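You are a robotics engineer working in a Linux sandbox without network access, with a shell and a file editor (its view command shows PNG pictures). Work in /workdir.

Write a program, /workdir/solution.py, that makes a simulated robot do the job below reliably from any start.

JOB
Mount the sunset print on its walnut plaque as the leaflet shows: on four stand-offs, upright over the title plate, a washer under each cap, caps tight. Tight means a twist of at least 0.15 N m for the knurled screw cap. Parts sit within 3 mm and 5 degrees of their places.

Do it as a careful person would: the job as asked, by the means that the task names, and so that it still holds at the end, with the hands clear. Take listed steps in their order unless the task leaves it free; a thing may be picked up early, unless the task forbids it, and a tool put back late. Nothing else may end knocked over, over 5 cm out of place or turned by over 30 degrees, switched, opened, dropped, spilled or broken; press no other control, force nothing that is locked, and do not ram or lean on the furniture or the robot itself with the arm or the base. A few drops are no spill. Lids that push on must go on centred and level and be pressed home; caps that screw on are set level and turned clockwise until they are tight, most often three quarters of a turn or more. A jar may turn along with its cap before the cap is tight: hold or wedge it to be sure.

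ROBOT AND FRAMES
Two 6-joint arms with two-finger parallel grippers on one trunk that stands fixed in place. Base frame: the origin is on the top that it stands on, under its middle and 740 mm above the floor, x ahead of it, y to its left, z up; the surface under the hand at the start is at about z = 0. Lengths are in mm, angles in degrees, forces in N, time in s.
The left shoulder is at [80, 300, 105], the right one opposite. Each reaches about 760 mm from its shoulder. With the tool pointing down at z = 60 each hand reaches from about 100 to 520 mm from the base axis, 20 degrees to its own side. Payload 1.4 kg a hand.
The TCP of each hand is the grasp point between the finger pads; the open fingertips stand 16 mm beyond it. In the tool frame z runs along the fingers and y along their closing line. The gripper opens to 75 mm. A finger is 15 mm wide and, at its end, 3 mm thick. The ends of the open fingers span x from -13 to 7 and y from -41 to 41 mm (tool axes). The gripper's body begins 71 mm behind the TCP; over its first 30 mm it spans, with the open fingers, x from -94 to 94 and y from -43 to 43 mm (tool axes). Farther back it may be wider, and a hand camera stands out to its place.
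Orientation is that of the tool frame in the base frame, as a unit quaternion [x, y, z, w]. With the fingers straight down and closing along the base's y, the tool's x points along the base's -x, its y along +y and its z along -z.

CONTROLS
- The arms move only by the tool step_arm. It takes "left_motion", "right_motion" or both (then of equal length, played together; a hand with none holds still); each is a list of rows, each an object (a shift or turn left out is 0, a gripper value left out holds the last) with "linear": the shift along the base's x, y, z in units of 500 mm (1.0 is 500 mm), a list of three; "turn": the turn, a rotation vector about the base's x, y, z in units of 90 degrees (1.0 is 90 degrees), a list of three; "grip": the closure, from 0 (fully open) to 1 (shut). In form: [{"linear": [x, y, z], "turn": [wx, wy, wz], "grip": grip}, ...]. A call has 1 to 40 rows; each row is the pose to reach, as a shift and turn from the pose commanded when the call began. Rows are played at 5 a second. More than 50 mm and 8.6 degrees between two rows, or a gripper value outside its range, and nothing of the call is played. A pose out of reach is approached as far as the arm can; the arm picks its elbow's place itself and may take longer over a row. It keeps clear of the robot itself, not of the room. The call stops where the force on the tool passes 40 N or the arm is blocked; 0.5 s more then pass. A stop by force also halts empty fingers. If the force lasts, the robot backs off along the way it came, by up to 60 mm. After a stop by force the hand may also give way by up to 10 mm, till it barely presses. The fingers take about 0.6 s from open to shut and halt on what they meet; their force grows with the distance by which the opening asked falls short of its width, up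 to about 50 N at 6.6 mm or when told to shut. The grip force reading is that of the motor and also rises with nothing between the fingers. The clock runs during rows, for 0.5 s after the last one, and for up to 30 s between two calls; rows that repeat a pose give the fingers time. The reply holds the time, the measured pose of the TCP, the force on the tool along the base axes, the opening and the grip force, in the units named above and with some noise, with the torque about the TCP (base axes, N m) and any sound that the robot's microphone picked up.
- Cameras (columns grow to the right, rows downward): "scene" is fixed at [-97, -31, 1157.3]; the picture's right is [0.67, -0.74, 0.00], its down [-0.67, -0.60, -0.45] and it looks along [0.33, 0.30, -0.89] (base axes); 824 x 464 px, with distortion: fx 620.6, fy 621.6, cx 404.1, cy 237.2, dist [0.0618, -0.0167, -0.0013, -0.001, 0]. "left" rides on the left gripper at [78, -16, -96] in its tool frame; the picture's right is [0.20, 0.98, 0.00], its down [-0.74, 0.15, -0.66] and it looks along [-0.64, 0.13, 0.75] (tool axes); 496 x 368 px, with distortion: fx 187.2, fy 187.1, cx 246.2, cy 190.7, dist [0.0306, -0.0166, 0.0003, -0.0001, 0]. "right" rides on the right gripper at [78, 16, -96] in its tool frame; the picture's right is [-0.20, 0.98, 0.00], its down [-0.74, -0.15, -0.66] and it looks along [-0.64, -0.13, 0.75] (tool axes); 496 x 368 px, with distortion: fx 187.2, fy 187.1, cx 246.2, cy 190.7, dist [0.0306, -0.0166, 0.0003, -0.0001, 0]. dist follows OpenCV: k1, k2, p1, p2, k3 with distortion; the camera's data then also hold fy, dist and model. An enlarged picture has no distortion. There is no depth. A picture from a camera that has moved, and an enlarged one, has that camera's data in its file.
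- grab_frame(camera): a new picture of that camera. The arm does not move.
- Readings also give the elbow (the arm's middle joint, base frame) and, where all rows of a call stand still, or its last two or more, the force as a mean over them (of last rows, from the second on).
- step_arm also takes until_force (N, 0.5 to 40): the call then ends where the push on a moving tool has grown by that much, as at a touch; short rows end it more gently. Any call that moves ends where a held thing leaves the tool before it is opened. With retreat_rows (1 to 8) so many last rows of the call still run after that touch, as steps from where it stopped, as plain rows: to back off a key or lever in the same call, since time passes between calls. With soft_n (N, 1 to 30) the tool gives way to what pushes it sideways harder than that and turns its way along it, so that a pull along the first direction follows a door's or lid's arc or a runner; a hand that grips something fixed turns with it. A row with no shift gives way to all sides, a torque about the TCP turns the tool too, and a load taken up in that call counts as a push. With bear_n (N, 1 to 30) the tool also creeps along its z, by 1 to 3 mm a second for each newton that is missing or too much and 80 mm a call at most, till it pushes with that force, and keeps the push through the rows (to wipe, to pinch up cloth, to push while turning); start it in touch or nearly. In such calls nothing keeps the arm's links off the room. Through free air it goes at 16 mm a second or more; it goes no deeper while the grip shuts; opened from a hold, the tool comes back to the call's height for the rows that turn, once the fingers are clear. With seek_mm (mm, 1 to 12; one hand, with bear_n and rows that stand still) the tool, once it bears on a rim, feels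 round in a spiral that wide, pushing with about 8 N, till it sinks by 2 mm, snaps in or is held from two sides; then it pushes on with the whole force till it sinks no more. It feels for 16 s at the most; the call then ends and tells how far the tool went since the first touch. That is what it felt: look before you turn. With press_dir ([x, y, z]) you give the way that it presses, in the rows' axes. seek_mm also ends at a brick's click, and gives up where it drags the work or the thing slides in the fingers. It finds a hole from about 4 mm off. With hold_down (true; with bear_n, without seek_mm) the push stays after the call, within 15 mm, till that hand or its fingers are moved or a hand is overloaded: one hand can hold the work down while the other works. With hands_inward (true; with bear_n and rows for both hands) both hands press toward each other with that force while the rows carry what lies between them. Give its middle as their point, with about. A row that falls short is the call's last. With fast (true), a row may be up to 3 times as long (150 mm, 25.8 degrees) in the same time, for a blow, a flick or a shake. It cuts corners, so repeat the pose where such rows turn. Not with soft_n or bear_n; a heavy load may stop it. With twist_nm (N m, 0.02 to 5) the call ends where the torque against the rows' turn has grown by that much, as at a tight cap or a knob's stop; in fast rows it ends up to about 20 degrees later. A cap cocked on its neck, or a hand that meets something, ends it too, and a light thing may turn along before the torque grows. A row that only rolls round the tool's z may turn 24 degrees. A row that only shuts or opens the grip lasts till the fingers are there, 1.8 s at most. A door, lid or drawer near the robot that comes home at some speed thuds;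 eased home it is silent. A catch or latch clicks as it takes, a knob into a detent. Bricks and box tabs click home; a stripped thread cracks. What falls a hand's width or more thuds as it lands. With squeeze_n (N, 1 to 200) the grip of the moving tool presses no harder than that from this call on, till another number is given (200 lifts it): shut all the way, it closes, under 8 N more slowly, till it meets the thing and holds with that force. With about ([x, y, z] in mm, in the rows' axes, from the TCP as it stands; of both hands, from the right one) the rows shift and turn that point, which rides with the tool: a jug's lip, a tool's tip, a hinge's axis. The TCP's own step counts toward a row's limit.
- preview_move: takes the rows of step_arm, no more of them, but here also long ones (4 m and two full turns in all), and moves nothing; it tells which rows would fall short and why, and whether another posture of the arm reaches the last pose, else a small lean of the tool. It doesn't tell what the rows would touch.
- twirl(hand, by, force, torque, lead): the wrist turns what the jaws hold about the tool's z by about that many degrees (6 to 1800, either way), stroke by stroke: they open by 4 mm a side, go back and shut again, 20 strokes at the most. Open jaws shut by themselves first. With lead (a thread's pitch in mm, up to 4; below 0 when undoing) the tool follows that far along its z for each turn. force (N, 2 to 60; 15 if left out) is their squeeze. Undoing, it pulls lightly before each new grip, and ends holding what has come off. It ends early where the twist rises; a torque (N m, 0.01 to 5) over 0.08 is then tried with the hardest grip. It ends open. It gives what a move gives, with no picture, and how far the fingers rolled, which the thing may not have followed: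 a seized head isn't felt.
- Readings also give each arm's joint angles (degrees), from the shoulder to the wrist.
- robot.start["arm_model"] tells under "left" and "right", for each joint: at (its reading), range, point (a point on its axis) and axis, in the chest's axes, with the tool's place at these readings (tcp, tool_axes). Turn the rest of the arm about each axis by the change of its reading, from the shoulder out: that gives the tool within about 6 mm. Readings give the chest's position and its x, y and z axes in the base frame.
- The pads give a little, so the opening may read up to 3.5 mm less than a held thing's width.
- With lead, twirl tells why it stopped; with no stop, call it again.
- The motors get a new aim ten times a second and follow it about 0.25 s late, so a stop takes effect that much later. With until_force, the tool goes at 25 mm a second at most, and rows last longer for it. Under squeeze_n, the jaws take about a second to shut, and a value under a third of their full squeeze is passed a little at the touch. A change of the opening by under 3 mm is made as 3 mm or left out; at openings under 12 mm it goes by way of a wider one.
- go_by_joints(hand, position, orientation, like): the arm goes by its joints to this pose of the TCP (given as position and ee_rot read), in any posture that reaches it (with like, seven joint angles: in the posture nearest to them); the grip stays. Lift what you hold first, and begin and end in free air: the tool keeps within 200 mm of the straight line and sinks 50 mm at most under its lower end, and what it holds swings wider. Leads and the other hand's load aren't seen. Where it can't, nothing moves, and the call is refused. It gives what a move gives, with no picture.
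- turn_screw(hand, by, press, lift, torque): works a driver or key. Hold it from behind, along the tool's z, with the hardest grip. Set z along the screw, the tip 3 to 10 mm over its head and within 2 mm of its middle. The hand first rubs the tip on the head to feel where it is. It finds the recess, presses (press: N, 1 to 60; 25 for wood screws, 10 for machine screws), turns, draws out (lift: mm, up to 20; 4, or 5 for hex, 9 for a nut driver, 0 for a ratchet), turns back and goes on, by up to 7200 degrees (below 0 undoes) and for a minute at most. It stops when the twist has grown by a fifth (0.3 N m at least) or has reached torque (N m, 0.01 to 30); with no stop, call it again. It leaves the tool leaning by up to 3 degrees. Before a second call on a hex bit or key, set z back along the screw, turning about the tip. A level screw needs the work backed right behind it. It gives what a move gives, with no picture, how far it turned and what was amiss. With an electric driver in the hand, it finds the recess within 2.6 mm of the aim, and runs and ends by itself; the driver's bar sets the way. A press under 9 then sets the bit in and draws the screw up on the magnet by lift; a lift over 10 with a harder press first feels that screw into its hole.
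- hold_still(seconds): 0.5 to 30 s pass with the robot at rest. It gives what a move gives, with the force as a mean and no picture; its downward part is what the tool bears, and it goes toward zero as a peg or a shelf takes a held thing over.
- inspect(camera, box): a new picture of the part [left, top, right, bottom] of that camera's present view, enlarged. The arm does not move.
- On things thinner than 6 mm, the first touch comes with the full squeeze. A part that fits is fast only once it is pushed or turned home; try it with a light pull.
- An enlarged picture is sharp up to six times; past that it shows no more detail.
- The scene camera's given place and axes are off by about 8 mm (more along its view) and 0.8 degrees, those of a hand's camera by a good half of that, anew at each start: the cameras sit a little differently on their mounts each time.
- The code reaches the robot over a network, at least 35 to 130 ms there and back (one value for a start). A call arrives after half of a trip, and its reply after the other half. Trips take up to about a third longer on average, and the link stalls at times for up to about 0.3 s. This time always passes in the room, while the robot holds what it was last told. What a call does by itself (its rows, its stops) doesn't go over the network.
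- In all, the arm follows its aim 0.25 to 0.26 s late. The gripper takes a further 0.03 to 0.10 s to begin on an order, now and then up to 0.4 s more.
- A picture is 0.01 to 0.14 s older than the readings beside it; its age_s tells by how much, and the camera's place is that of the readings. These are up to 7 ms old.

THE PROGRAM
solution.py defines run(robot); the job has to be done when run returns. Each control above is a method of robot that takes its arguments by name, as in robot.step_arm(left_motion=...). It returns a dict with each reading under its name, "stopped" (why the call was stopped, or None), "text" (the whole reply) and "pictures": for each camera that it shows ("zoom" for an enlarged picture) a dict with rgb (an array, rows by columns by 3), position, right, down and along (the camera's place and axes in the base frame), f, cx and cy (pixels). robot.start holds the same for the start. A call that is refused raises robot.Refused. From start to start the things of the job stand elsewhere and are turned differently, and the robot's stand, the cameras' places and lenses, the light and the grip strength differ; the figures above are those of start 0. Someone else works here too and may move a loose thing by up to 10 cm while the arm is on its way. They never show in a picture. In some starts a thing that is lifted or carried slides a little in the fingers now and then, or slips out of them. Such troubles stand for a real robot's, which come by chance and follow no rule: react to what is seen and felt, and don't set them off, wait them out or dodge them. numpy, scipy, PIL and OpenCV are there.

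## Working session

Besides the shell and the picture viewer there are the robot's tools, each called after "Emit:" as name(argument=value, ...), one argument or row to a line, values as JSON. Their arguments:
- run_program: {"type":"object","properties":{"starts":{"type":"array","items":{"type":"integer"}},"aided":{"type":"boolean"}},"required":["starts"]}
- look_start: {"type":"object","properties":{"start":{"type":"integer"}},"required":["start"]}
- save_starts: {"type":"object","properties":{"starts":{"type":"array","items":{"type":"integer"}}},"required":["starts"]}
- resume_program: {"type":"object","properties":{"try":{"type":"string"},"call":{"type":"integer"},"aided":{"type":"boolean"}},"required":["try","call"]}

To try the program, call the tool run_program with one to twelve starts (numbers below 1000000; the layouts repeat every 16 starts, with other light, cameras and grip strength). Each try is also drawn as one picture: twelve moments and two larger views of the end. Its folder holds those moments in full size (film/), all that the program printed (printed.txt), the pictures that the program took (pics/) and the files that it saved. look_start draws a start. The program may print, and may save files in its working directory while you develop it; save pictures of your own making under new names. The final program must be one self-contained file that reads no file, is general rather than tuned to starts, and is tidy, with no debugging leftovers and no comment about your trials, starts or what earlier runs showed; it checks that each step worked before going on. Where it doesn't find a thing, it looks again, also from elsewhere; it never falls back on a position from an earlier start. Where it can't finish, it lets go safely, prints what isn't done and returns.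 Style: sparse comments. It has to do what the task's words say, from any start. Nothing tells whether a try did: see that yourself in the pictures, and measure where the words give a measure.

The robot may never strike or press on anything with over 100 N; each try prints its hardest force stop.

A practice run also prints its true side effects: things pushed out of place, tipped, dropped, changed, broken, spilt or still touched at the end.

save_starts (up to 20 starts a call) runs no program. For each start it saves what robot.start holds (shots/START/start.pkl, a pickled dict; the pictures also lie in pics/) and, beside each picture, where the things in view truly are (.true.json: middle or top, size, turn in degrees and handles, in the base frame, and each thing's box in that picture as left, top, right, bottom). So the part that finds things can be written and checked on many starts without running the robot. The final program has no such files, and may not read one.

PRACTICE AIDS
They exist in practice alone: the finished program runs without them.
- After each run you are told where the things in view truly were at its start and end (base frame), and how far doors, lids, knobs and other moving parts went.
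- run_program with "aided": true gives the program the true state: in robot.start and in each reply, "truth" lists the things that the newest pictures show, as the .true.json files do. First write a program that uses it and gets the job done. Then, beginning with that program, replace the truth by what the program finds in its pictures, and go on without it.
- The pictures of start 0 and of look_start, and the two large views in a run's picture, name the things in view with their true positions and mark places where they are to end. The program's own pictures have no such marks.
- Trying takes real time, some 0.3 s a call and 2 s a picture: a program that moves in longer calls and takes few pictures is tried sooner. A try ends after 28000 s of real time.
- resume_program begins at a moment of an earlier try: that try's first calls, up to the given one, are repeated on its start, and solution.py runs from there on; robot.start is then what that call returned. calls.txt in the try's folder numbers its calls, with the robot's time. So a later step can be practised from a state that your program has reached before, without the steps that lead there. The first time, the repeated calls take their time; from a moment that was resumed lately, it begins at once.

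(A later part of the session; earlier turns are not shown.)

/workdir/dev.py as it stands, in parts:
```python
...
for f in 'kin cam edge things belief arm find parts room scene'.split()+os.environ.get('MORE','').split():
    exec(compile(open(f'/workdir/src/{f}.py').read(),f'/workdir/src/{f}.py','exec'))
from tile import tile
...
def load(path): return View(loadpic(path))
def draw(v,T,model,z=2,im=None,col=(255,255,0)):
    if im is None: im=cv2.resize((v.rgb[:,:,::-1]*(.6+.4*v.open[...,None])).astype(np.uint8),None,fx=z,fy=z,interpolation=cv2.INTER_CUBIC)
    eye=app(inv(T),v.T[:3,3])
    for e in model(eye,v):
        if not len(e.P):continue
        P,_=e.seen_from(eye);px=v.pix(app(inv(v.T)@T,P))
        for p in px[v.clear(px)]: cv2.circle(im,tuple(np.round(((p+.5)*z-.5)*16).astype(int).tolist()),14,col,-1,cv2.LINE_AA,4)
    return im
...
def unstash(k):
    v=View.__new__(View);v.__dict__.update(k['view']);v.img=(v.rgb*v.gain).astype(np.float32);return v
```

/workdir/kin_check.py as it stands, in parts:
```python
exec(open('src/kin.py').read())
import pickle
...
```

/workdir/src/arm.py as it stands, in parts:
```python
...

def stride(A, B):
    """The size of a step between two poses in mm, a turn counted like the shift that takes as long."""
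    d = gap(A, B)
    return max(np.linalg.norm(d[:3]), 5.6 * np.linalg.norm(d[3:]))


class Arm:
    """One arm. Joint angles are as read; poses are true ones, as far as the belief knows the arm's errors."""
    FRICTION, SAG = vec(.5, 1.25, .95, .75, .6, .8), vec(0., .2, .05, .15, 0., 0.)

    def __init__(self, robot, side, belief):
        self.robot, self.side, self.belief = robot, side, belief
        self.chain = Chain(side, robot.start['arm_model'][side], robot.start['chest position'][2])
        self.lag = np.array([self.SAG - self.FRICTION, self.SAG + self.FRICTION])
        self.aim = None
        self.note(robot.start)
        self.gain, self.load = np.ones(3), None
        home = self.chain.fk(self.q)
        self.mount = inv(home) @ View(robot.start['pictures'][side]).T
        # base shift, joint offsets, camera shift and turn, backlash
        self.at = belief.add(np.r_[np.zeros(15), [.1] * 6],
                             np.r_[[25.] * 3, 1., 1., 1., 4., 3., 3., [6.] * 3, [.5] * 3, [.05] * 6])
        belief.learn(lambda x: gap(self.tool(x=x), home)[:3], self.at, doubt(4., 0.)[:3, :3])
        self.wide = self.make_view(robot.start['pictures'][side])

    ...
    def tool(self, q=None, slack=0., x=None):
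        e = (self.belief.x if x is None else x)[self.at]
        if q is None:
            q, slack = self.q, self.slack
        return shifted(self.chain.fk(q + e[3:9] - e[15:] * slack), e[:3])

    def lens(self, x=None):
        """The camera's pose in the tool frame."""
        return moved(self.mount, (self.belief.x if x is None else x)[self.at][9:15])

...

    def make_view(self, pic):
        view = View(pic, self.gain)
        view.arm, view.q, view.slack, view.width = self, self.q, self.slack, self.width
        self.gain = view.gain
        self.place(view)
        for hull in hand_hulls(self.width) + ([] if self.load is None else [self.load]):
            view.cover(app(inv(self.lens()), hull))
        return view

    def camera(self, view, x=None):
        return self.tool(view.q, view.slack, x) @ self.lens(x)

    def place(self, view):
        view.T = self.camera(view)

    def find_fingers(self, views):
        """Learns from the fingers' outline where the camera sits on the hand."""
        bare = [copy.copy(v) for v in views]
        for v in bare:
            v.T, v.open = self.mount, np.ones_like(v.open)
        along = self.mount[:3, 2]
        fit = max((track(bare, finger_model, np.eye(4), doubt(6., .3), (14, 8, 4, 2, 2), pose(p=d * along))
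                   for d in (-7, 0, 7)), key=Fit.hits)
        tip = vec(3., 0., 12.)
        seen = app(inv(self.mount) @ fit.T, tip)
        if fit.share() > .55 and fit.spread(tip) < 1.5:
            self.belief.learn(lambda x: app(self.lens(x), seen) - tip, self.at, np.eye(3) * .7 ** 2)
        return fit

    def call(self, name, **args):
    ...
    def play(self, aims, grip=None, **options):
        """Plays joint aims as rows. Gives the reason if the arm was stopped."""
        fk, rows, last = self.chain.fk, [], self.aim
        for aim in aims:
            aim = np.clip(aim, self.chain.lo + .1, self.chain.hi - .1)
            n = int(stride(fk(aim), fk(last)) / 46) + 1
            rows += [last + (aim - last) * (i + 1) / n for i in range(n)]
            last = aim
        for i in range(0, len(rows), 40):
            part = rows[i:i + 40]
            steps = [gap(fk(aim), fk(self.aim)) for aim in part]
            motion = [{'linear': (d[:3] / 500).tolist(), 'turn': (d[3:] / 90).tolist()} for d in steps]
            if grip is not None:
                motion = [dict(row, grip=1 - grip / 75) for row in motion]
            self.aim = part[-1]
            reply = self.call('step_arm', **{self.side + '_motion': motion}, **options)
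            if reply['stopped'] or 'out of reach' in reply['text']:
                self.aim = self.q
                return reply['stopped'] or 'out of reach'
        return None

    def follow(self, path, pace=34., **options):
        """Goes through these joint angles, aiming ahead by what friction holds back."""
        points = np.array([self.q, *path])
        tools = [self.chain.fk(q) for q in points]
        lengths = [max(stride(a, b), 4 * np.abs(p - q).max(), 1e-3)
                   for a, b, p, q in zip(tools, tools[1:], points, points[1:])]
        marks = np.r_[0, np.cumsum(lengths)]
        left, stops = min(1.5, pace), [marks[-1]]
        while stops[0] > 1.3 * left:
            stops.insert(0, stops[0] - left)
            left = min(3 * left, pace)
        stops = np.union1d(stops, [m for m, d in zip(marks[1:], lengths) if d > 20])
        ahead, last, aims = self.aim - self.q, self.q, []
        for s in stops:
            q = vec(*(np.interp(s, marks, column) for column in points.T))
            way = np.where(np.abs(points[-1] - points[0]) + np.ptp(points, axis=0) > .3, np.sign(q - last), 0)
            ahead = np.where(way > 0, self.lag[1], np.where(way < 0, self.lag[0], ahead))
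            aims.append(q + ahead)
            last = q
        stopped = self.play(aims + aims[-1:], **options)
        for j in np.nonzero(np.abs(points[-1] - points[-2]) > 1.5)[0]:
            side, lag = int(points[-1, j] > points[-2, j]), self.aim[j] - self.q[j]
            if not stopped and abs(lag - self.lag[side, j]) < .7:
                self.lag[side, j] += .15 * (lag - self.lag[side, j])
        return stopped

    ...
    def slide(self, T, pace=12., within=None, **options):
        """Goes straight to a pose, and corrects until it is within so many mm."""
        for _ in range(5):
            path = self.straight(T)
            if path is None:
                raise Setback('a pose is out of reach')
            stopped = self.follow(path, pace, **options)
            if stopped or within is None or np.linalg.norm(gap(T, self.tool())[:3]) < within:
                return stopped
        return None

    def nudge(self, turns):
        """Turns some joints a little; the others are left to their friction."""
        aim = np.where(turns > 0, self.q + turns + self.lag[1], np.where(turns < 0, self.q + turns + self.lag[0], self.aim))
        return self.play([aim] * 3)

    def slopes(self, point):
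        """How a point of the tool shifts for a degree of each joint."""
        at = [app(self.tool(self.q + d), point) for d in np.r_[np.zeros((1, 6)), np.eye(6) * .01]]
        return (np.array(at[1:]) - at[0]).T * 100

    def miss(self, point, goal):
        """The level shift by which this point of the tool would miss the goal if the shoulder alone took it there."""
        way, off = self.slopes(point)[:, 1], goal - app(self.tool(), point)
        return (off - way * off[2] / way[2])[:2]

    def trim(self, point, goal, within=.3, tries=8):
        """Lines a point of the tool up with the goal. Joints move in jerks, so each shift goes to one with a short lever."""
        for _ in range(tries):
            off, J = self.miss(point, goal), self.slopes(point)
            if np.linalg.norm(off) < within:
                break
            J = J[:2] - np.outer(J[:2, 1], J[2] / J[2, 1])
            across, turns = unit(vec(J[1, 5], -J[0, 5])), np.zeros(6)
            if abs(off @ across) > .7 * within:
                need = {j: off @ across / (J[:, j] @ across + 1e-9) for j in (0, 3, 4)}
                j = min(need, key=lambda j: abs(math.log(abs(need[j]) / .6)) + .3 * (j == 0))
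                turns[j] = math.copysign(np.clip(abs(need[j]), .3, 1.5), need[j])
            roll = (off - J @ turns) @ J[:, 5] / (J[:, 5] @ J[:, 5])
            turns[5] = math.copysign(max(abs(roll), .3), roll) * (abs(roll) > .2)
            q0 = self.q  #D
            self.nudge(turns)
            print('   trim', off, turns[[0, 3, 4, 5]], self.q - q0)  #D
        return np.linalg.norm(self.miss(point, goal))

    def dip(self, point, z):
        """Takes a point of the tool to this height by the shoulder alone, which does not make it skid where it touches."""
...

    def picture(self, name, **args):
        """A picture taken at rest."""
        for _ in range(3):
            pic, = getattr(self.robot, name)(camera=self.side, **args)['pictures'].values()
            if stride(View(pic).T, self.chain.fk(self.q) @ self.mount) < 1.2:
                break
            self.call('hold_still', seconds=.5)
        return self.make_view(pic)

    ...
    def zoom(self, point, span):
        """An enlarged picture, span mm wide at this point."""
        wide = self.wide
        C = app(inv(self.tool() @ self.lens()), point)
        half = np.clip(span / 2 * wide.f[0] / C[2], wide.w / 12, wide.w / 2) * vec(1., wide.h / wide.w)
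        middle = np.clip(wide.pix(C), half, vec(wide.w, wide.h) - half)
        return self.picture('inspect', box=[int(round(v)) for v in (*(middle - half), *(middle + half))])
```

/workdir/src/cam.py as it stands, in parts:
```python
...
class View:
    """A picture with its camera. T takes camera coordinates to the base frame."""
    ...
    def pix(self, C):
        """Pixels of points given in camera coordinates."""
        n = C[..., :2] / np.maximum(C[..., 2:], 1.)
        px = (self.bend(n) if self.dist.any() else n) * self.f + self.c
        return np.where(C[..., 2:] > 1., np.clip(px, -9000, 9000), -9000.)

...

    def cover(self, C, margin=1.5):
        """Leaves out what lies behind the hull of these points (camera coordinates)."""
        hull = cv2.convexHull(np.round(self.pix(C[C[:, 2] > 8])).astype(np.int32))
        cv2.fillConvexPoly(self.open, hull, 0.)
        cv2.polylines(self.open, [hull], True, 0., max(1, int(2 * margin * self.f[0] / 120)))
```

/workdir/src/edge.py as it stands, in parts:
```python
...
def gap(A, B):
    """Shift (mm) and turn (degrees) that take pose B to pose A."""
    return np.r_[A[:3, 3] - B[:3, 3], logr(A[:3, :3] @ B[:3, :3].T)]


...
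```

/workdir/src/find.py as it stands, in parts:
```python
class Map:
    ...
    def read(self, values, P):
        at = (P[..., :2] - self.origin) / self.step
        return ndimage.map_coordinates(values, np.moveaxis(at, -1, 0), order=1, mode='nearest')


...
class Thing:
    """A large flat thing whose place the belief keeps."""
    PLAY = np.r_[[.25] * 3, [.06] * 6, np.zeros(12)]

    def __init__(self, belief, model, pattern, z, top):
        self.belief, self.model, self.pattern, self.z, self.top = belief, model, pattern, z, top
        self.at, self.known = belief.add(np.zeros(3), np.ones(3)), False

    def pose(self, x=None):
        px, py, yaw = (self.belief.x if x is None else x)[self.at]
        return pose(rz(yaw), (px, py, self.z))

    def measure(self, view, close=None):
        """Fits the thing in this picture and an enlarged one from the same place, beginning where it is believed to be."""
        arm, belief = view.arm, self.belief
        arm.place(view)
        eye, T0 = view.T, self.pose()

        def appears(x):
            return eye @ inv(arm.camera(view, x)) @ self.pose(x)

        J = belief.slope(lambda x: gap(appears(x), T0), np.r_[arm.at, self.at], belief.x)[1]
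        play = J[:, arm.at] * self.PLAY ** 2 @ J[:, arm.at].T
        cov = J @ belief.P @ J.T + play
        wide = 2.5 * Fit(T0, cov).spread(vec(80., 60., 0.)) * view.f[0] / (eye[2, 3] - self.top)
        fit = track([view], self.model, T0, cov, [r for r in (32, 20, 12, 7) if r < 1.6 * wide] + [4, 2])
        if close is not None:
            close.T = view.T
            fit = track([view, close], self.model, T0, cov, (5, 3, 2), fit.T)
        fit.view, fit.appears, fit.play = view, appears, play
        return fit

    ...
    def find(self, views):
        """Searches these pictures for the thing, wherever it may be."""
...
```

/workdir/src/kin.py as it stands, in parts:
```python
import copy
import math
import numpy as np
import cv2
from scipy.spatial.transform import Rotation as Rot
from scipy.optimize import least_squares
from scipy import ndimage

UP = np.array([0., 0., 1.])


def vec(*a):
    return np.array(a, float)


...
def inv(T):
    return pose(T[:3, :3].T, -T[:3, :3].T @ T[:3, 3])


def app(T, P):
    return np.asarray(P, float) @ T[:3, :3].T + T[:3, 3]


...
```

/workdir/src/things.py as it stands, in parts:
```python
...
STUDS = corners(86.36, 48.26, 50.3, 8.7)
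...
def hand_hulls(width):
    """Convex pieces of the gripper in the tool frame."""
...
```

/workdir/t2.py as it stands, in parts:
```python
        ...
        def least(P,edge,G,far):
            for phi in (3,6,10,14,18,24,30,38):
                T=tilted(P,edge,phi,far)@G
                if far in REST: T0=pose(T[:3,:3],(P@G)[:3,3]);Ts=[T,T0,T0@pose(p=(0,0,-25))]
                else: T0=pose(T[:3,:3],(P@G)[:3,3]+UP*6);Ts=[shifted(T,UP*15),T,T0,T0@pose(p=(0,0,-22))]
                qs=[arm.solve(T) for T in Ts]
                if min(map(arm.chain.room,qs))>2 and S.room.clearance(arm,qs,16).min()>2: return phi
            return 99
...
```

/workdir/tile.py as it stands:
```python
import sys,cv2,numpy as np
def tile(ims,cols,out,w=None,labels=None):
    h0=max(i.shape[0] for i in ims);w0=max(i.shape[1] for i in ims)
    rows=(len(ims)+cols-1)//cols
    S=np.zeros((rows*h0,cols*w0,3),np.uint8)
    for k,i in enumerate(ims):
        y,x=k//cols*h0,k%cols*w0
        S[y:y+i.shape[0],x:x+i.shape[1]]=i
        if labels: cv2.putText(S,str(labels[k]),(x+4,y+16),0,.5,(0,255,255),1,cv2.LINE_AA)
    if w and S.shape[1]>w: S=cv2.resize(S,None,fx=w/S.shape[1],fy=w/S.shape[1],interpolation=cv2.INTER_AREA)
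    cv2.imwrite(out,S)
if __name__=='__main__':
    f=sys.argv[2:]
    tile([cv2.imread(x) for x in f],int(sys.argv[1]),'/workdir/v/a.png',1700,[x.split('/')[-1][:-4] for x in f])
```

View /workdir/v/a.png

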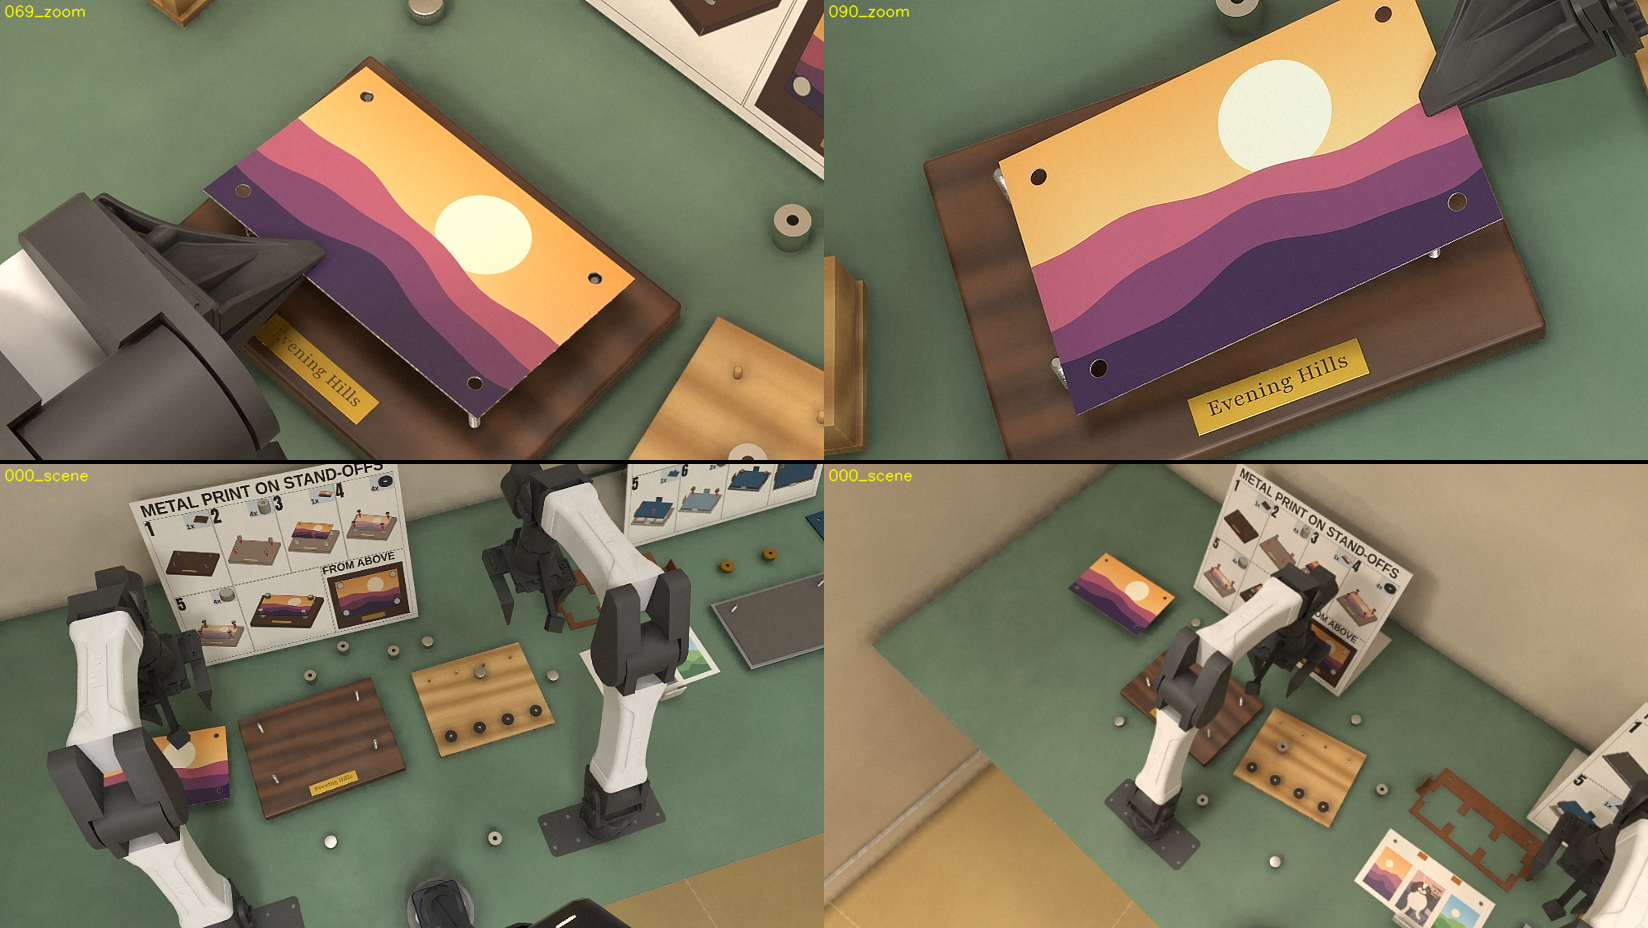

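View /workdir/runs/019_start13/film.png

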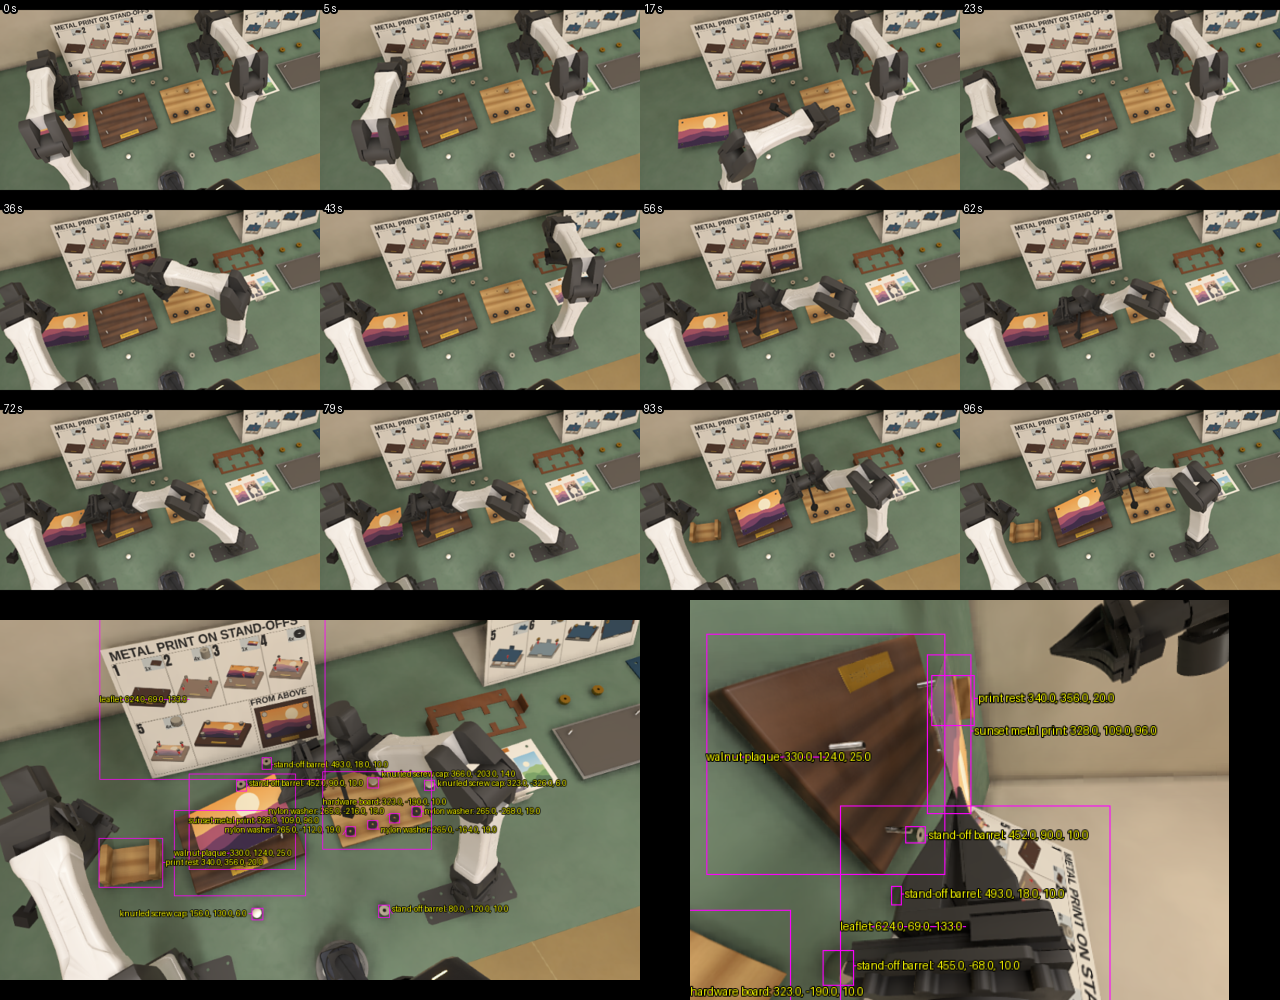

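```bash
cd /workdir; ls runs/019_start13/film; cat > t.py <<'E'
exec(open('dev.py').read())
d='runs/019_start13';K,T=pickle.load(open(d+'/keep.pkl','rb'))
ims=[];lab=[]
for k in K:
    if k['tag'] in ('above','front','in','shut'):
        v=unstash(k);v.open=np.ones_like(v.open);ims.append(draw(v,k['plaque'],plaque_model,1));lab.append(k['tag'])
        print(k['tag'],app(inv(k['tool'])@k['plaque'],STUDS).round(0).tolist())
fs=sorted(glob.glob(d+'/film/*'))
for f in fs[6:9]:
    im=cv2.imread(f);h,w=im.shape[:2];ims.append(cv2.resize(im[int(.3*h):int(.8*h),int(.12*w):int(.5*w)],(496,368)));lab.append(f[-12:])
tile(ims,4,'v/a.png',1990,lab)
E
python3 t.py
```

```text
00_0s.png
01_5s.png
02_17s.png
03_23s.png
04_36s.png
05_43s.png
06_56s.png
07_62s.png
08_72s.png
09_79s.png
10_93s.png
11_96s.png
above [[44.0, -52.0, -30.0], [13.0, -107.0, -190.0], [-82.0, -102.0, -174.0], [-51.0, -46.0, -13.0]]
front [[43.0, -6.0, -46.0], [14.0, -60.0, -208.0], [-81.0, -54.0, -193.0], [-52.0, -1.0, -31.0]]
in [[43.0, -13.0, -71.0], [14.0, -67.0, -232.0], [-81.0, -62.0, -217.0], [-52.0, -8.0, -56.0]]
shut [[45.0, -64.0, -68.0], [16.0, -114.0, -230.0], [-79.0, -110.0, -215.0], [-51.0, -60.0, -52.0]]
```

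View /workdir/v/a.png

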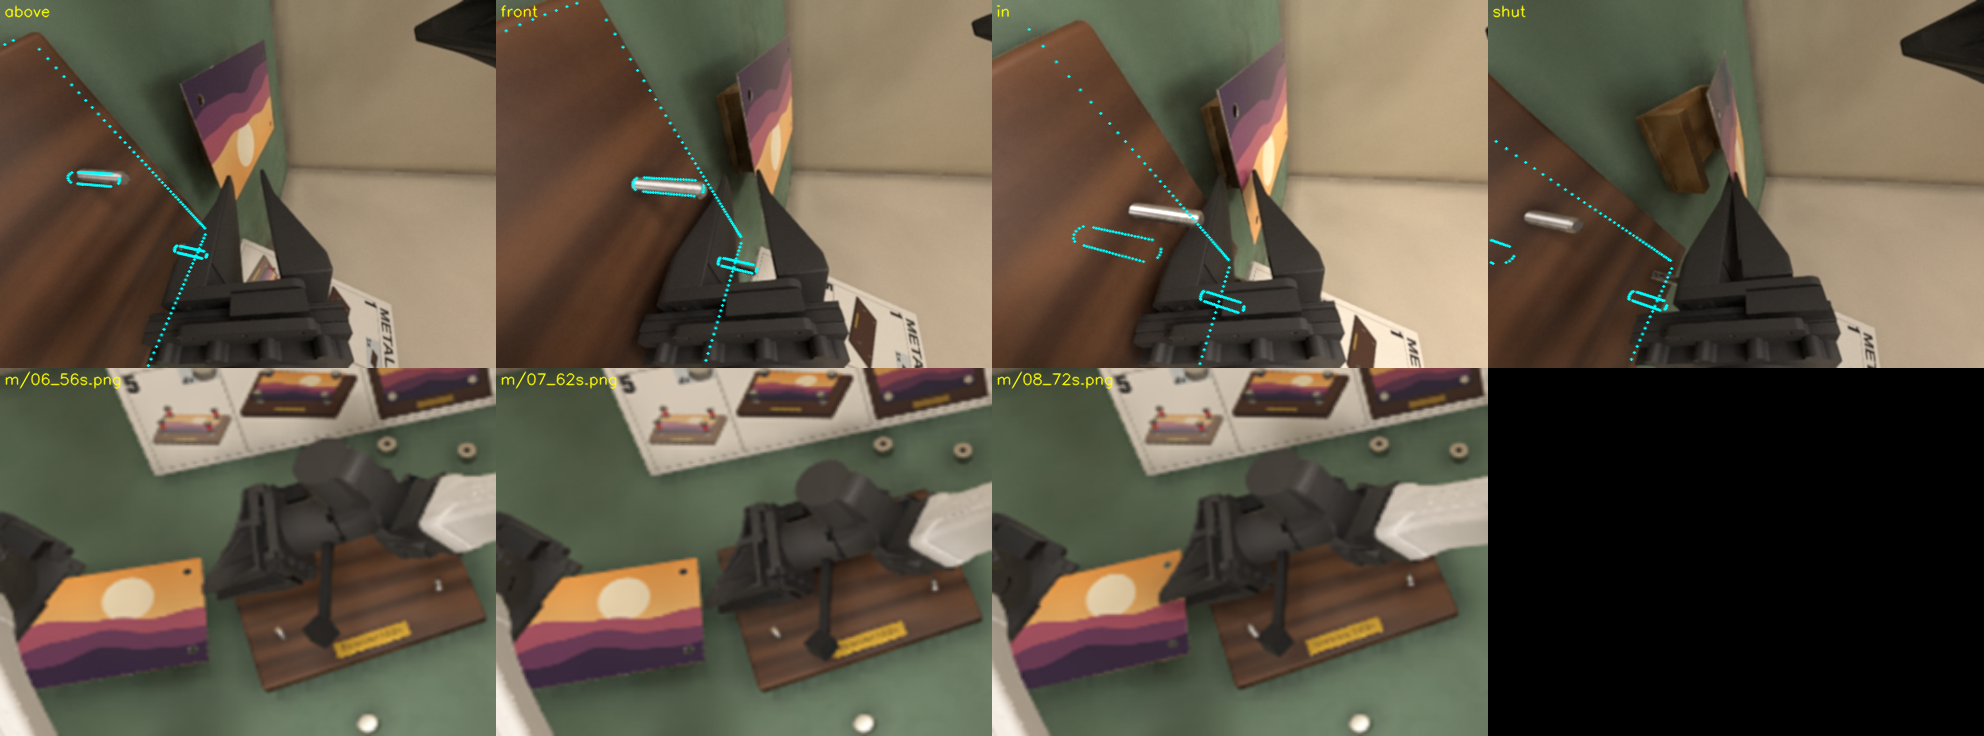

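```bash
cd /workdir
cat > t.py <<'E'
exec(open('dev.py').read())
# hole size and scene camera places
for s in range(16):
    v=View(pickle.load(open(f'shots/{s}/start.pkl','rb'))['pictures']['scene']);print(s,v.T[:3,3].round(0),v.T[:3,2].round(2),v.f.round(0),v.w,v.h)
f=sorted(glob.glob('runs/019_start13/pics/*zoom.png'))[-1];v=load(f);print(v.f,v.T[:3,3])
im=cv2.imread(f);ims=[cv2.resize(im[y-20:y+20,x-20:x+20],None,fx=8,fy=8,interpolation=cv2.INTER_CUBIC) for x,y in((214,176),(275,368),(633,201))]
im=cv2.imread(sorted(glob.glob('runs/019_start0/pics/*zoom.png'))[-1]);ims+=[cv2.resize(im[y-20:y+20,x-20:x+20],None,fx=8,fy=8,interpolation=cv2.INTER_CUBIC) for x,y in((366,96),(594,278))]
tile(ims,5,'v/a.png')
print(np.linalg.norm(vec(275,368)-vec(633,201))/172.72, np.linalg.norm(vec(275,368)-vec(214,176))/96.52)
E
python3 t.py; grep -h trim runs/016_*/printed.txt | head -40
```

```text
0 [ -97.  -31. 1157.] [ 0.33  0.3  -0.89] [621. 622.] 824 464
1 [-223. -613.  437.] [ 0.59  0.74 -0.33] [621. 622.] 824 464
2 [ -57.   44. 1064.] [ 0.33  0.03 -0.94] [621. 622.] 824 464
3 [-148.  204. 1188.] [ 0.38  0.06 -0.92] [621. 622.] 824 464
4 [ -786. -1155.   828.] [ 0.65  0.62 -0.44] [621. 622.] 824 464
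5 [   7.  131. 1206.] [ 0.26  0.05 -0.96] [621. 622.] 824 464
6 [-194. -664.  471.] [ 0.53  0.79 -0.31] [621. 622.] 824 464
7 [  79.  271. 1132.] [ 0.16 -0.14 -0.98] [539. 540.] 824 464
8 [-152. -444.  788.] [ 0.37  0.64 -0.67] [621. 622.] 824 464
9 [ -90.  248. 1130.] [ 0.35 -0.   -0.94] [621. 622.] 824 464
10 [-334. -373.  758.] [ 0.55  0.56 -0.61] [621. 622.] 824 464
11 [-208. -575.  543.] [ 0.55  0.72 -0.41] [621. 622.] 824 464
12 [-96.  59. 638.] [ 0.51  0.46 -0.73] [331. 332.] 824 464
13 [-85.  75. 998.] [ 0.4  -0.13 -0.91] [621. 622.] 824 464
14 [-219. -593.  582.] [ 0.55  0.73 -0.4 ] [621. 622.] 824 464
15 [ -16.  268. 1010.] [ 0.25 -0.26 -0.93] [559. 560.] 824 464
[2308.2 2308.2] [-84.7  74.7 997.6]
2.2871435933764444 2.0872067082724683
   trim [0.68 1.46] [0. 0. 0. 2.] [-0.05 -0.02  0.01  0.02  0.03  1.9 ]
   trim [-0.07  0.54] [0.   0.3  0.   2.14] [ 0.04 -0.01  0.04  0.45 -0.03  2.11]
   trim [ 0.3  -0.18] [ 0.  -0.3  0.  -1.6] [-0.06  0.01  0.   -0.41  0.02 -1.6 ]
   trim [-0.11  0.43] [0.  0.3 0.  2. ] [-0.02 -0.    0.01  0.51 -0.01  2.  ]
   trim [0.22 0.3 ] [0.   0.   0.   0.46] [ 0.06 -0.01  0.01  0.02 -0.02  0.6 ]
   trim [ 0.34 -0.28] [ 0.   -0.31  0.   -1.73] [-0.04 -0.09  0.01 -0.61  0.03 -1.7 ]
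   trim [-0.69 -0.37] [0.   0.3  0.   0.76] [0.01 0.02 0.01 0.5  0.   1.  ]
   trim [1.   1.54] [ 0.    0.    0.57 -1.8 ] [-0.03 -0.02  0.03 -0.06  0.58 -1.5 ]
   trim [ 0.23 -0.42] [ 0.    0.3   0.   -2.04] [ 0.   -0.03  0.04  0.57  0.19 -2.1 ]
   trim [ 0.85 -0.31] [ 0.    0.    0.   -1.16] [ 0.01 -0.04  0.02  0.16  0.01 -1.01]
   trim [ 0.99 -0.09] [ 0.   0.   0.  -1.3] [-0.   -0.01  0.02  0.02 -0.   -1.2 ]
   trim [0.91 0.3 ] [ 0.   -0.36  0.   -1.03] [ 0.06  0.1   0.26 -0.55 -0.07 -1.01]
   trim [0.35 0.19] [ 0.   -0.3   0.   -1.18] [ 0.09  0.01  0.03 -0.27 -0.3  -1.09]
   trim [-0.32  0.55] [0.   0.3  0.   2.07] [ 0.11  0.01  0.04  0.62 -0.1   2.2 ]
   trim [1.23 0.27] [ 0.   -0.53  0.   -1.8 ] [-0.06 -0.03  0.02 -0.56  0.07 -1.91]
   trim [0.22 0.5 ] [0.   0.   0.   0.72] [ 0.01  0.15 -0.   -0.14  0.    0.71]
   trim [-0.48 -0.35] [0.   0.3  0.   0.91] [ 0.03 -0.    0.02  0.42 -0.08  1.1 ]
   trim [ 0.28 -0.38] [ 0.    0.3   0.   -2.09] [ 0.1  -0.37  0.29  0.46 -0.19 -1.81]
   trim [1.67 0.33] [ 0.   -0.35  0.   -0.3 ] [-0.05 -0.06  0.05 -0.19  0.08 -0.7 ]
   trim [1.14 0.59] [ 0.   -0.47  0.    1.18] [ 0.08 -0.03  0.04 -0.62 -0.06  1.3 ]
   trim [-0.46 -0.54] [ 0.    0.36  0.   -1.48] [-0.02  0.03 -0.01  0.77 -0.01 -1.41]
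   trim [1.41 0.46] [ 0.   -0.41  0.    0.47] [-0.   -0.01  0.01 -0.18 -0.    0.4 ]
   trim [1.33 0.38] [ 0.   -0.35  0.    0.3 ] [ 0.01  0.01  0.   -0.1   0.    0.4 ]
   trim [1.19 0.18] [ 0.  -0.3  0.   0. ] [ 0.   -0.01 -0.    0.01 -0.    0.  ]
   trim [1.2  0.18] [ 0.  -0.3  0.   0. ] [0. 0. 0. 0. 0. 0.]
   trim [1.   0.18] [ 0.   -0.3   0.    0.38] [ 0.03 -0.03  0.03 -0.15 -0.04  0.4 ]
   trim [ 0.79 -0.12] [ 0.    0.    0.   -1.06] [ 0.03  0.   -0.02 -0.12  0.02 -0.9 ]
   trim [-0.42 -0.46] [ 0.    0.32  0.   -1.32] [-0.   -0.01  0.01  0.31 -0.   -1.5 ]
   trim [-0.83 -0.14] [ 0.    0.3   0.   -0.59] [ 0.02  0.01  0.01  0.7   0.01 -0.4 ]
   trim [2.17 0.5 ] [ 0.   -0.49  0.   -0.  ] [ 0.01  0.03  0.01 -0.32  0.01 -0.1 ]
   trim [1.25 0.19] [ 0.  -0.3  0.   0. ] [0. 0. 0. 0. 0. 0.]
   trim [1.25 0.19] [ 0.  -0.3  0.   0. ] [0. 0. 0. 0. 0. 0.]
   trim [1.25 0.19] [ 0.  -0.3  0.   0. ] [ 0.01 -0.06  0.02 -0.01  0.01 -0.  ]
   trim [1.36 0.71] [ 0.   -0.58  0.    1.52] [-0.01 -0.02 -0.02 -0.3  -0.01  1.5 ]
   trim [1.03 0.34] [ 0.   -0.3   0.    0.36] [ 0.01 -0.05  0.06 -0.2  -0.    0.4 ]
   trim [0.77 0.14] [ 0.   -0.3   0.    0.66] [ 0.  -0.  -0.  -0.1 -0.   0.8]
   trim [ 0.94 -0.05] [ 0.    0.    0.   -1.24] [ 0.06  0.01  0.01 -0.3  -0.02 -1.2 ]
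   trim [-1.14 -0.6 ] [ 0.    0.47  0.   -1.21] [-0.01 -0.01 -0.02  0.8  -0.01 -1.1 ]
   trim [0.89 0.3 ] [ 0.   -0.3   0.    0.54] [-0.   -0.01  0.   -0.39 -0.    0.5 ]
   trim [0.34 0.64] [0.   0.   0.   0.96] [ 0.09 -0.05  0.12 -0.13 -0.21  0.8 ]
```

View /workdir/v/a.png

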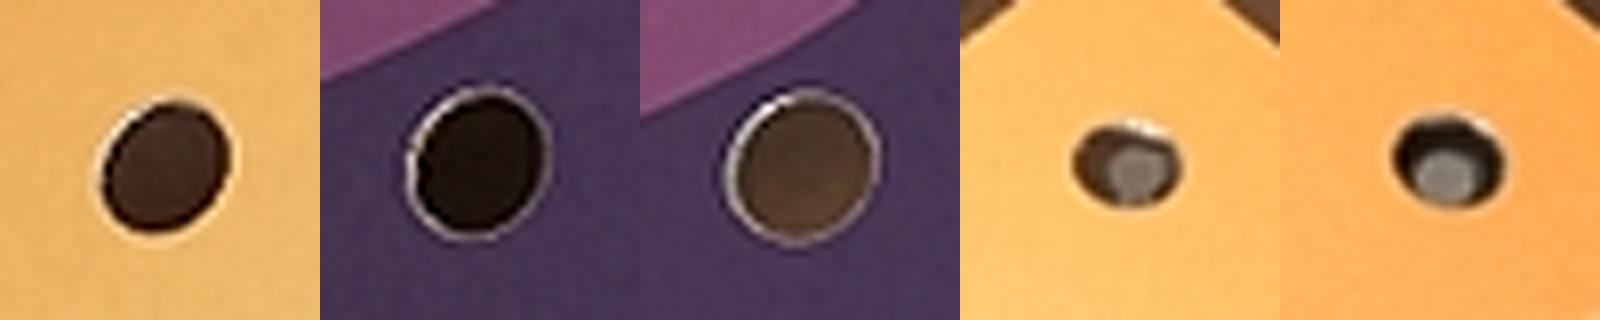

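```bash
cd /workdir; cp -r src /tmp/src_old; python3 - <<'E'
import re
def sub(path, a, b, n=1):
    s=open(path).read()
    assert a in s, (path, a)
    open(path,'w').write(s.replace(a,b) if n==0 else s.replace(a,b,n))
def cut(path, a, b, new):
    s=open(path).read(); i=s.index(a); j=len(s) if b is None else s.index(b,i)
    open(path,'w').write(s[:i]+new+s[j:])

sub('src/kin.py','import copy\nimport math\n','import copy\nimport functools\nimport itertools\nimport math\n')
sub('src/kin.py','from scipy.spatial.transform import Rotation as Rot\nfrom scipy.optimize import least_squares\nfrom scipy import ndimage\n',
    'from scipy import ndimage\nfrom scipy.spatial import ConvexHull\nfrom scipy.spatial.transform import Rotation as Rot\n')
cut('src/cam.py','    def cover(self, C',None,'''    def covered(self, hulls, margin=1.5):
        """A copy that leaves out what lies behind these convex sets of points."""
        view = copy.copy(self)
        view.open = self.open.copy()
        for C in (app(inv(self.T), hull) for hull in hulls):
            C = C[C[:, 2] > 8]
            if len(C) > 2:
                outline = cv2.convexHull(np.round(self.pix(C)).astype(np.int32))
                cv2.fillConvexPoly(view.open, outline, 0.)
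                cv2.polylines(view.open, [outline], True, 0., max(1, int(2 * margin * self.f[0] / max(120., C[:, 2].mean()))))
        return view

    def bare(self):
        view = copy.copy(self)
        view.open = np.ones_like(self.open)
        return view

    def box(self, C, span):
        """The part of the picture that is span mm wide round this point (camera coordinates)."""
        half = np.clip(span / 2 * self.f[0] / C[2], self.w / 12, self.w / 2) * vec(1., self.h / self.w)
        middle = np.clip(self.pix(C), half, vec(self.w, self.h) - half)
        return [int(round(v)) for v in (*(middle - half), *(middle + half))]
''')

# arm
sub('src/arm.py',"vec(0., .2, .05, .15, 0., 0.)\n","vec(0., .2, .05, .15, 0., 0.)\n    PLAY = np.r_[[.25] * 3, [.06] * 6, np.zeros(12)]\n")
sub('src/arm.py',"        self.aim = None\n","        self.kick, self.aim = self.lag.copy(), None\n")
sub('src/arm.py',"self.gain, self.load = np.ones(3), None","self.gain, self.hold = np.ones(3), None")
cut('src/arm.py','    def make_view','    def camera','''    def make_view(self, pic):
        view = View(pic, self.gain)
        view.source, view.q, view.slack, view.width = self, self.q, self.slack, self.width
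        self.gain = view.gain
        self.place(view)
        return view.covered(self.hulls() + self.load())

    def hulls(self):
        return [app(self.tool(), hull) for hull in hand_hulls(self.width)]

    def load(self):
        return [app(self.tool(), self.hold.points())] if self.hold else []

''')
sub('src/arm.py','''        bare = [copy.copy(v) for v in views]
        for v in bare:
            v.T, v.open = self.mount, np.ones_like(v.open)
''','''        bare = [v.bare() for v in views]
        for v in bare:
            v.T = self.mount
''')
sub('src/arm.py','''np.eye(3) * .7 ** 2)
        return fit
''','''np.eye(3) * .7 ** 2)
''')
sub('src/arm.py','''"""Plays joint aims as rows. Gives the reason if the arm was stopped."""''','''"""Plays joint aims as rows."""''')
sub('src/arm.py','''                return reply['stopped'] or 'out of reach'
        return None
''','''                raise Stopped(reply['stopped'] or 'a pose is out of reach')
''')
sub('src/arm.py','''def stride(A, B):''','''class Stopped(Setback):
    """The robot ended a move early."""


def stride(A, B):''')
sub('src/arm.py','stopped = self.play(aims + aims[-1:], **options)','self.play(aims + aims[-1:], **options)')
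sub('src/arm.py','if not stopped and abs(lag','if abs(lag')
sub('src/arm.py','''(lag - self.lag[side, j])
        return stopped
''','''(lag - self.lag[side, j])
''')
cut('src/arm.py','            stopped = self.follow(path, pace, **options)','    def picture','''            self.follow(path, pace, **options)
            if within is None or np.linalg.norm(gap(T, self.tool())[:3]) < within:
                break

    def jog(self, *goals):
        """Turns some joints a little, step after step; the others are left to their friction."""
        aims, aim, q = [], self.aim, self.q
        for goal in goals:
            aim = np.where(goal > q, goal + self.kick[1], np.where(goal < q, goal + self.kick[0], aim))
            aims, q = aims + [aim] * 3, goal
        self.play(aims)

    def misses(self, points, goals, turns=0.):
        """By how much (x, y) points of the tool would miss their goals if the shoulder alone took them down, and their heights."""
        at, on = (app(self.tool(self.q + turns + d, self.slack), points) for d in (0., .01 * np.eye(6)[1]))
        off, way = at - goals, on - at
        return off - way * off[:, 2:] / way[:, 2:] * (1, 1, 0)

    def line_up(self, points, goals, height, within):
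        """Brings points of the tool over their goals. Joints move in jerks, so as few as will do are tried until it fits."""
        scale = vec(within, within, 2.5)
        for n in range(30):
            off = self.misses(points, goals)
            left = (off - height * UP) / scale
            if np.linalg.norm(left, axis=1).max() < 1 + n / 30:
                return
            J = np.stack([(self.misses(points, goals, .01 * d) - off) * 100 for d in np.eye(6)], -1)
            rise, J = J[:, 2].mean(0), (J / scale[:, None]).reshape(-1, 6) / math.sqrt(len(off))
            turns = fewest_turns(J, left.ravel() / math.sqrt(len(off)))
            back = np.where(np.abs(rise) > .5, np.sign(rise), -np.sign(self.slack + 1e-6))
            back = .6 * back * (turns != 0) * (np.abs(turns) < .35)
            start, goal = self.q, self.q + turns
            self.jog(*[start + back] * int(back.any()), goal)
            print('    up', n, off.round(1).tolist(), turns, self.q - start)  #D
            for j in np.nonzero(turns)[0]:
                side = int(turns[j] > back[j])
                self.kick[side, j] = np.clip(self.kick[side, j] + .4 * (goal - self.q)[j], *(self.lag[side, j] + vec(-.5, .5)))

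    def dip(self, point, z):
        """Takes a point of the tool to this height by the shoulder alone, which does not make it skid where it touches."""
        shoulder = np.eye(6)[1]
        at, on = (app(self.tool(self.q + d * shoulder, self.slack), point)[2] for d in (0., 1.))
        self.jog(self.q + shoulder * (z - at) / (on - at))

    def grip(self, width, rows=2, **options):
        self.play([self.aim] * rows, grip=width, **options)

''')
cut('src/arm.py','        wide = self.wide\n',None,'''        return self.picture('inspect', box=self.wide.box(app(inv(self.tool() @ self.lens()), point), span))
''')
sub('src/arm.py','class Arm:','''def fewest_turns(J, off):
    """Joint turns that undo an error, by the joints whose jerks disturb least."""
    J, off, best = np.r_[J, np.diag([.25] * 5 + [.08])], np.r_[off, np.zeros(6)], []
    for used in map(np.array, list(itertools.product((0, 1), repeat=6))[1:]):
        turns = -np.linalg.lstsq(J * used, off, rcond=None)[0] * used
        jerks = np.log1p((.15 * np.linalg.norm(J, axis=0)) ** 2) @ used
        best.append((jerks + 2.5 * np.sum((off + J @ turns) ** 2), np.clip(turns, -4, 4)))
    return min(best, key=lambda b: b[0])[1]


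class Arm:''')

# find
sub('src/find.py',"    PLAY = np.r_[[.25] * 3, [.06] * 6, np.zeros(12)]\n","")
s=open('src/find.py').read().replace('view.arm','view.source').replace('arm, belief = view.source, self.belief','source, belief = view.source, self.belief').replace('        arm.place(view)','        source.place(view)').replace('inv(arm.camera','inv(source.camera').replace('np.r_[arm.at, self.at]','np.r_[source.at, self.at]').replace('J[:, arm.at] * self.PLAY ** 2 @ J[:, arm.at].T','J[:, source.at] * source.PLAY ** 2 @ J[:, source.at].T').replace('view.f[0] / (eye[2, 3] - self.top)','view.f[0] / max(eye[2, 3] - self.top, .6 * np.linalg.norm(gap(eye, T0)[:3]))')
open('src/find.py','w').write(s)
for f in ('room','scene'):
    s=open(f'src/{f}.py').read().replace('view.arm','view.source');open(f'src/{f}.py','w').write(s)
E
cat exp/e9.py | head -40; cat exp/e10.py
```

```text
def main(r):
    S=Scene(r);L,R=S.left,S.right
    S.survey(L);S.park(L);S.survey(R)
    # self collision probes
    S.travel(L,L.solve(pose(down(0),(260,300,130))),40.)
    out=[]
    for rad in (70,85,100,115,130,150):
      for dy in (0,30,60,90,120,-30,-60,-90,-120):
        for lean in (0,-30,20):
            T=pose(down(dy,lean),(60+rad,300,22));q=L.solve(T)
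            if L.chain.room(q)<0: continue
            d=gap(L.chain.fk(q),L.chain.fk(L.aim))
            t=r.preview_move(left_motion=[{'linear':(d[:3]/500).tolist(),'turn':(d[3:]/90).tolist()}])['text']
            out.append((rad,dy,lean,q,t))
    pickle.dump(out,open('prev.pkl','wb'))
    def aimcam(arm,eye,at):
        best=[]
        for yaw in range(0,360,10):
            for lean in range(-60,100,10):
              for side in range(-60,61,15):
                Rm=down(yaw,lean)@rx(side);T=pose(Rm,eye-Rm@arm.lens()[:3,3]);q=arm.solve(T)
                c=(T@arm.lens());v=app(inv(c),at)
                if arm.chain.room(q)>3: best.append((np.hypot(v[0]/abs(v[2]),v[1]/abs(v[2])+.35)+9*(v[2]<0),q))
        return min(best,key=lambda b:b[0])[1]
    S.travel(R,aimcam(R,vec(330,-230,250),vec(330,100,250)),0.)
    for q in ((-25,25,80,0,0,0),(-25,25,80,0,0,90),(-25,25,80,0,0,-90),(-25,25,80,70,-70,0),(-25,25,80,70,70,0)):
        q=vec(*q);q[1:3]=(0,60);q[0]=-20;q[3]+=30*(q[3]==0)
        S.travel(L,q,12.)
        v=R.look();r.stash('side',v,frames=[shifted(f,S.belief.x[L.at][:3]) for f in L.chain.frames(L.q+S.belief.x[L.at][3:9])],balls=arm_points(L,[L.q],12.)[0])
        v=R.zoom(app(L.tool(),(-30,0,-130)),420);r.stash('zoom',v,frames=[shifted(f,S.belief.x[L.at][:3]) for f in L.chain.frames(L.q+S.belief.x[L.at][3:9])],balls=arm_points(L,[L.q],12.)[0])
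def main(r):
    B=Belief();rng=np.random.default_rng(int(abs(r.start['left_position'][0]*10+r.start['right_position'][2]*1000)));out=[]
    for n in range(520):
        A=Arm.__new__(Arm);side='left' if n%4 else 'right';ch=Chain(side,r.start['arm_model'][side],105.);q0=ch.angles(r.start[side+'_joint angles'])
        while True:
            if n%3: q=ch.ik(pose(down(rng.uniform(-125,125),rng.uniform(-35,25)),ch.base*[1,1,0]+(rng.uniform(65,170),0,rng.uniform(15,130))))
            else:
                R=rz(rng.uniform(-130,130))@ry(90+rng.uniform(0,30))@rz(rng.choice([0,180])+90);q=ch.ik(pose(R,ch.base*[1,1,0]+(rng.uniform(120,450),0,rng.uniform(45,130))))
            if ch.room(q)>1: break
        q[0]=rng.uniform(-40,40)
        d=gap(ch.fk(q),ch.fk(q0))
        rows=[gap(ch.fk(q0+(q-q0)*s),ch.fk(q0)) for s in (.25,.5,.75,1)]
        t=r.r.preview_move(**{side+'_motion':[{'linear':(d[:3]/500).tolist(),'turn':(d[3:]/90).tolist()} for d in rows]})['text']
        out.append((side,q,t))
    pickle.dump((out,View(r.start['pictures']['left']).T),open('prev.pkl','wb'))
```

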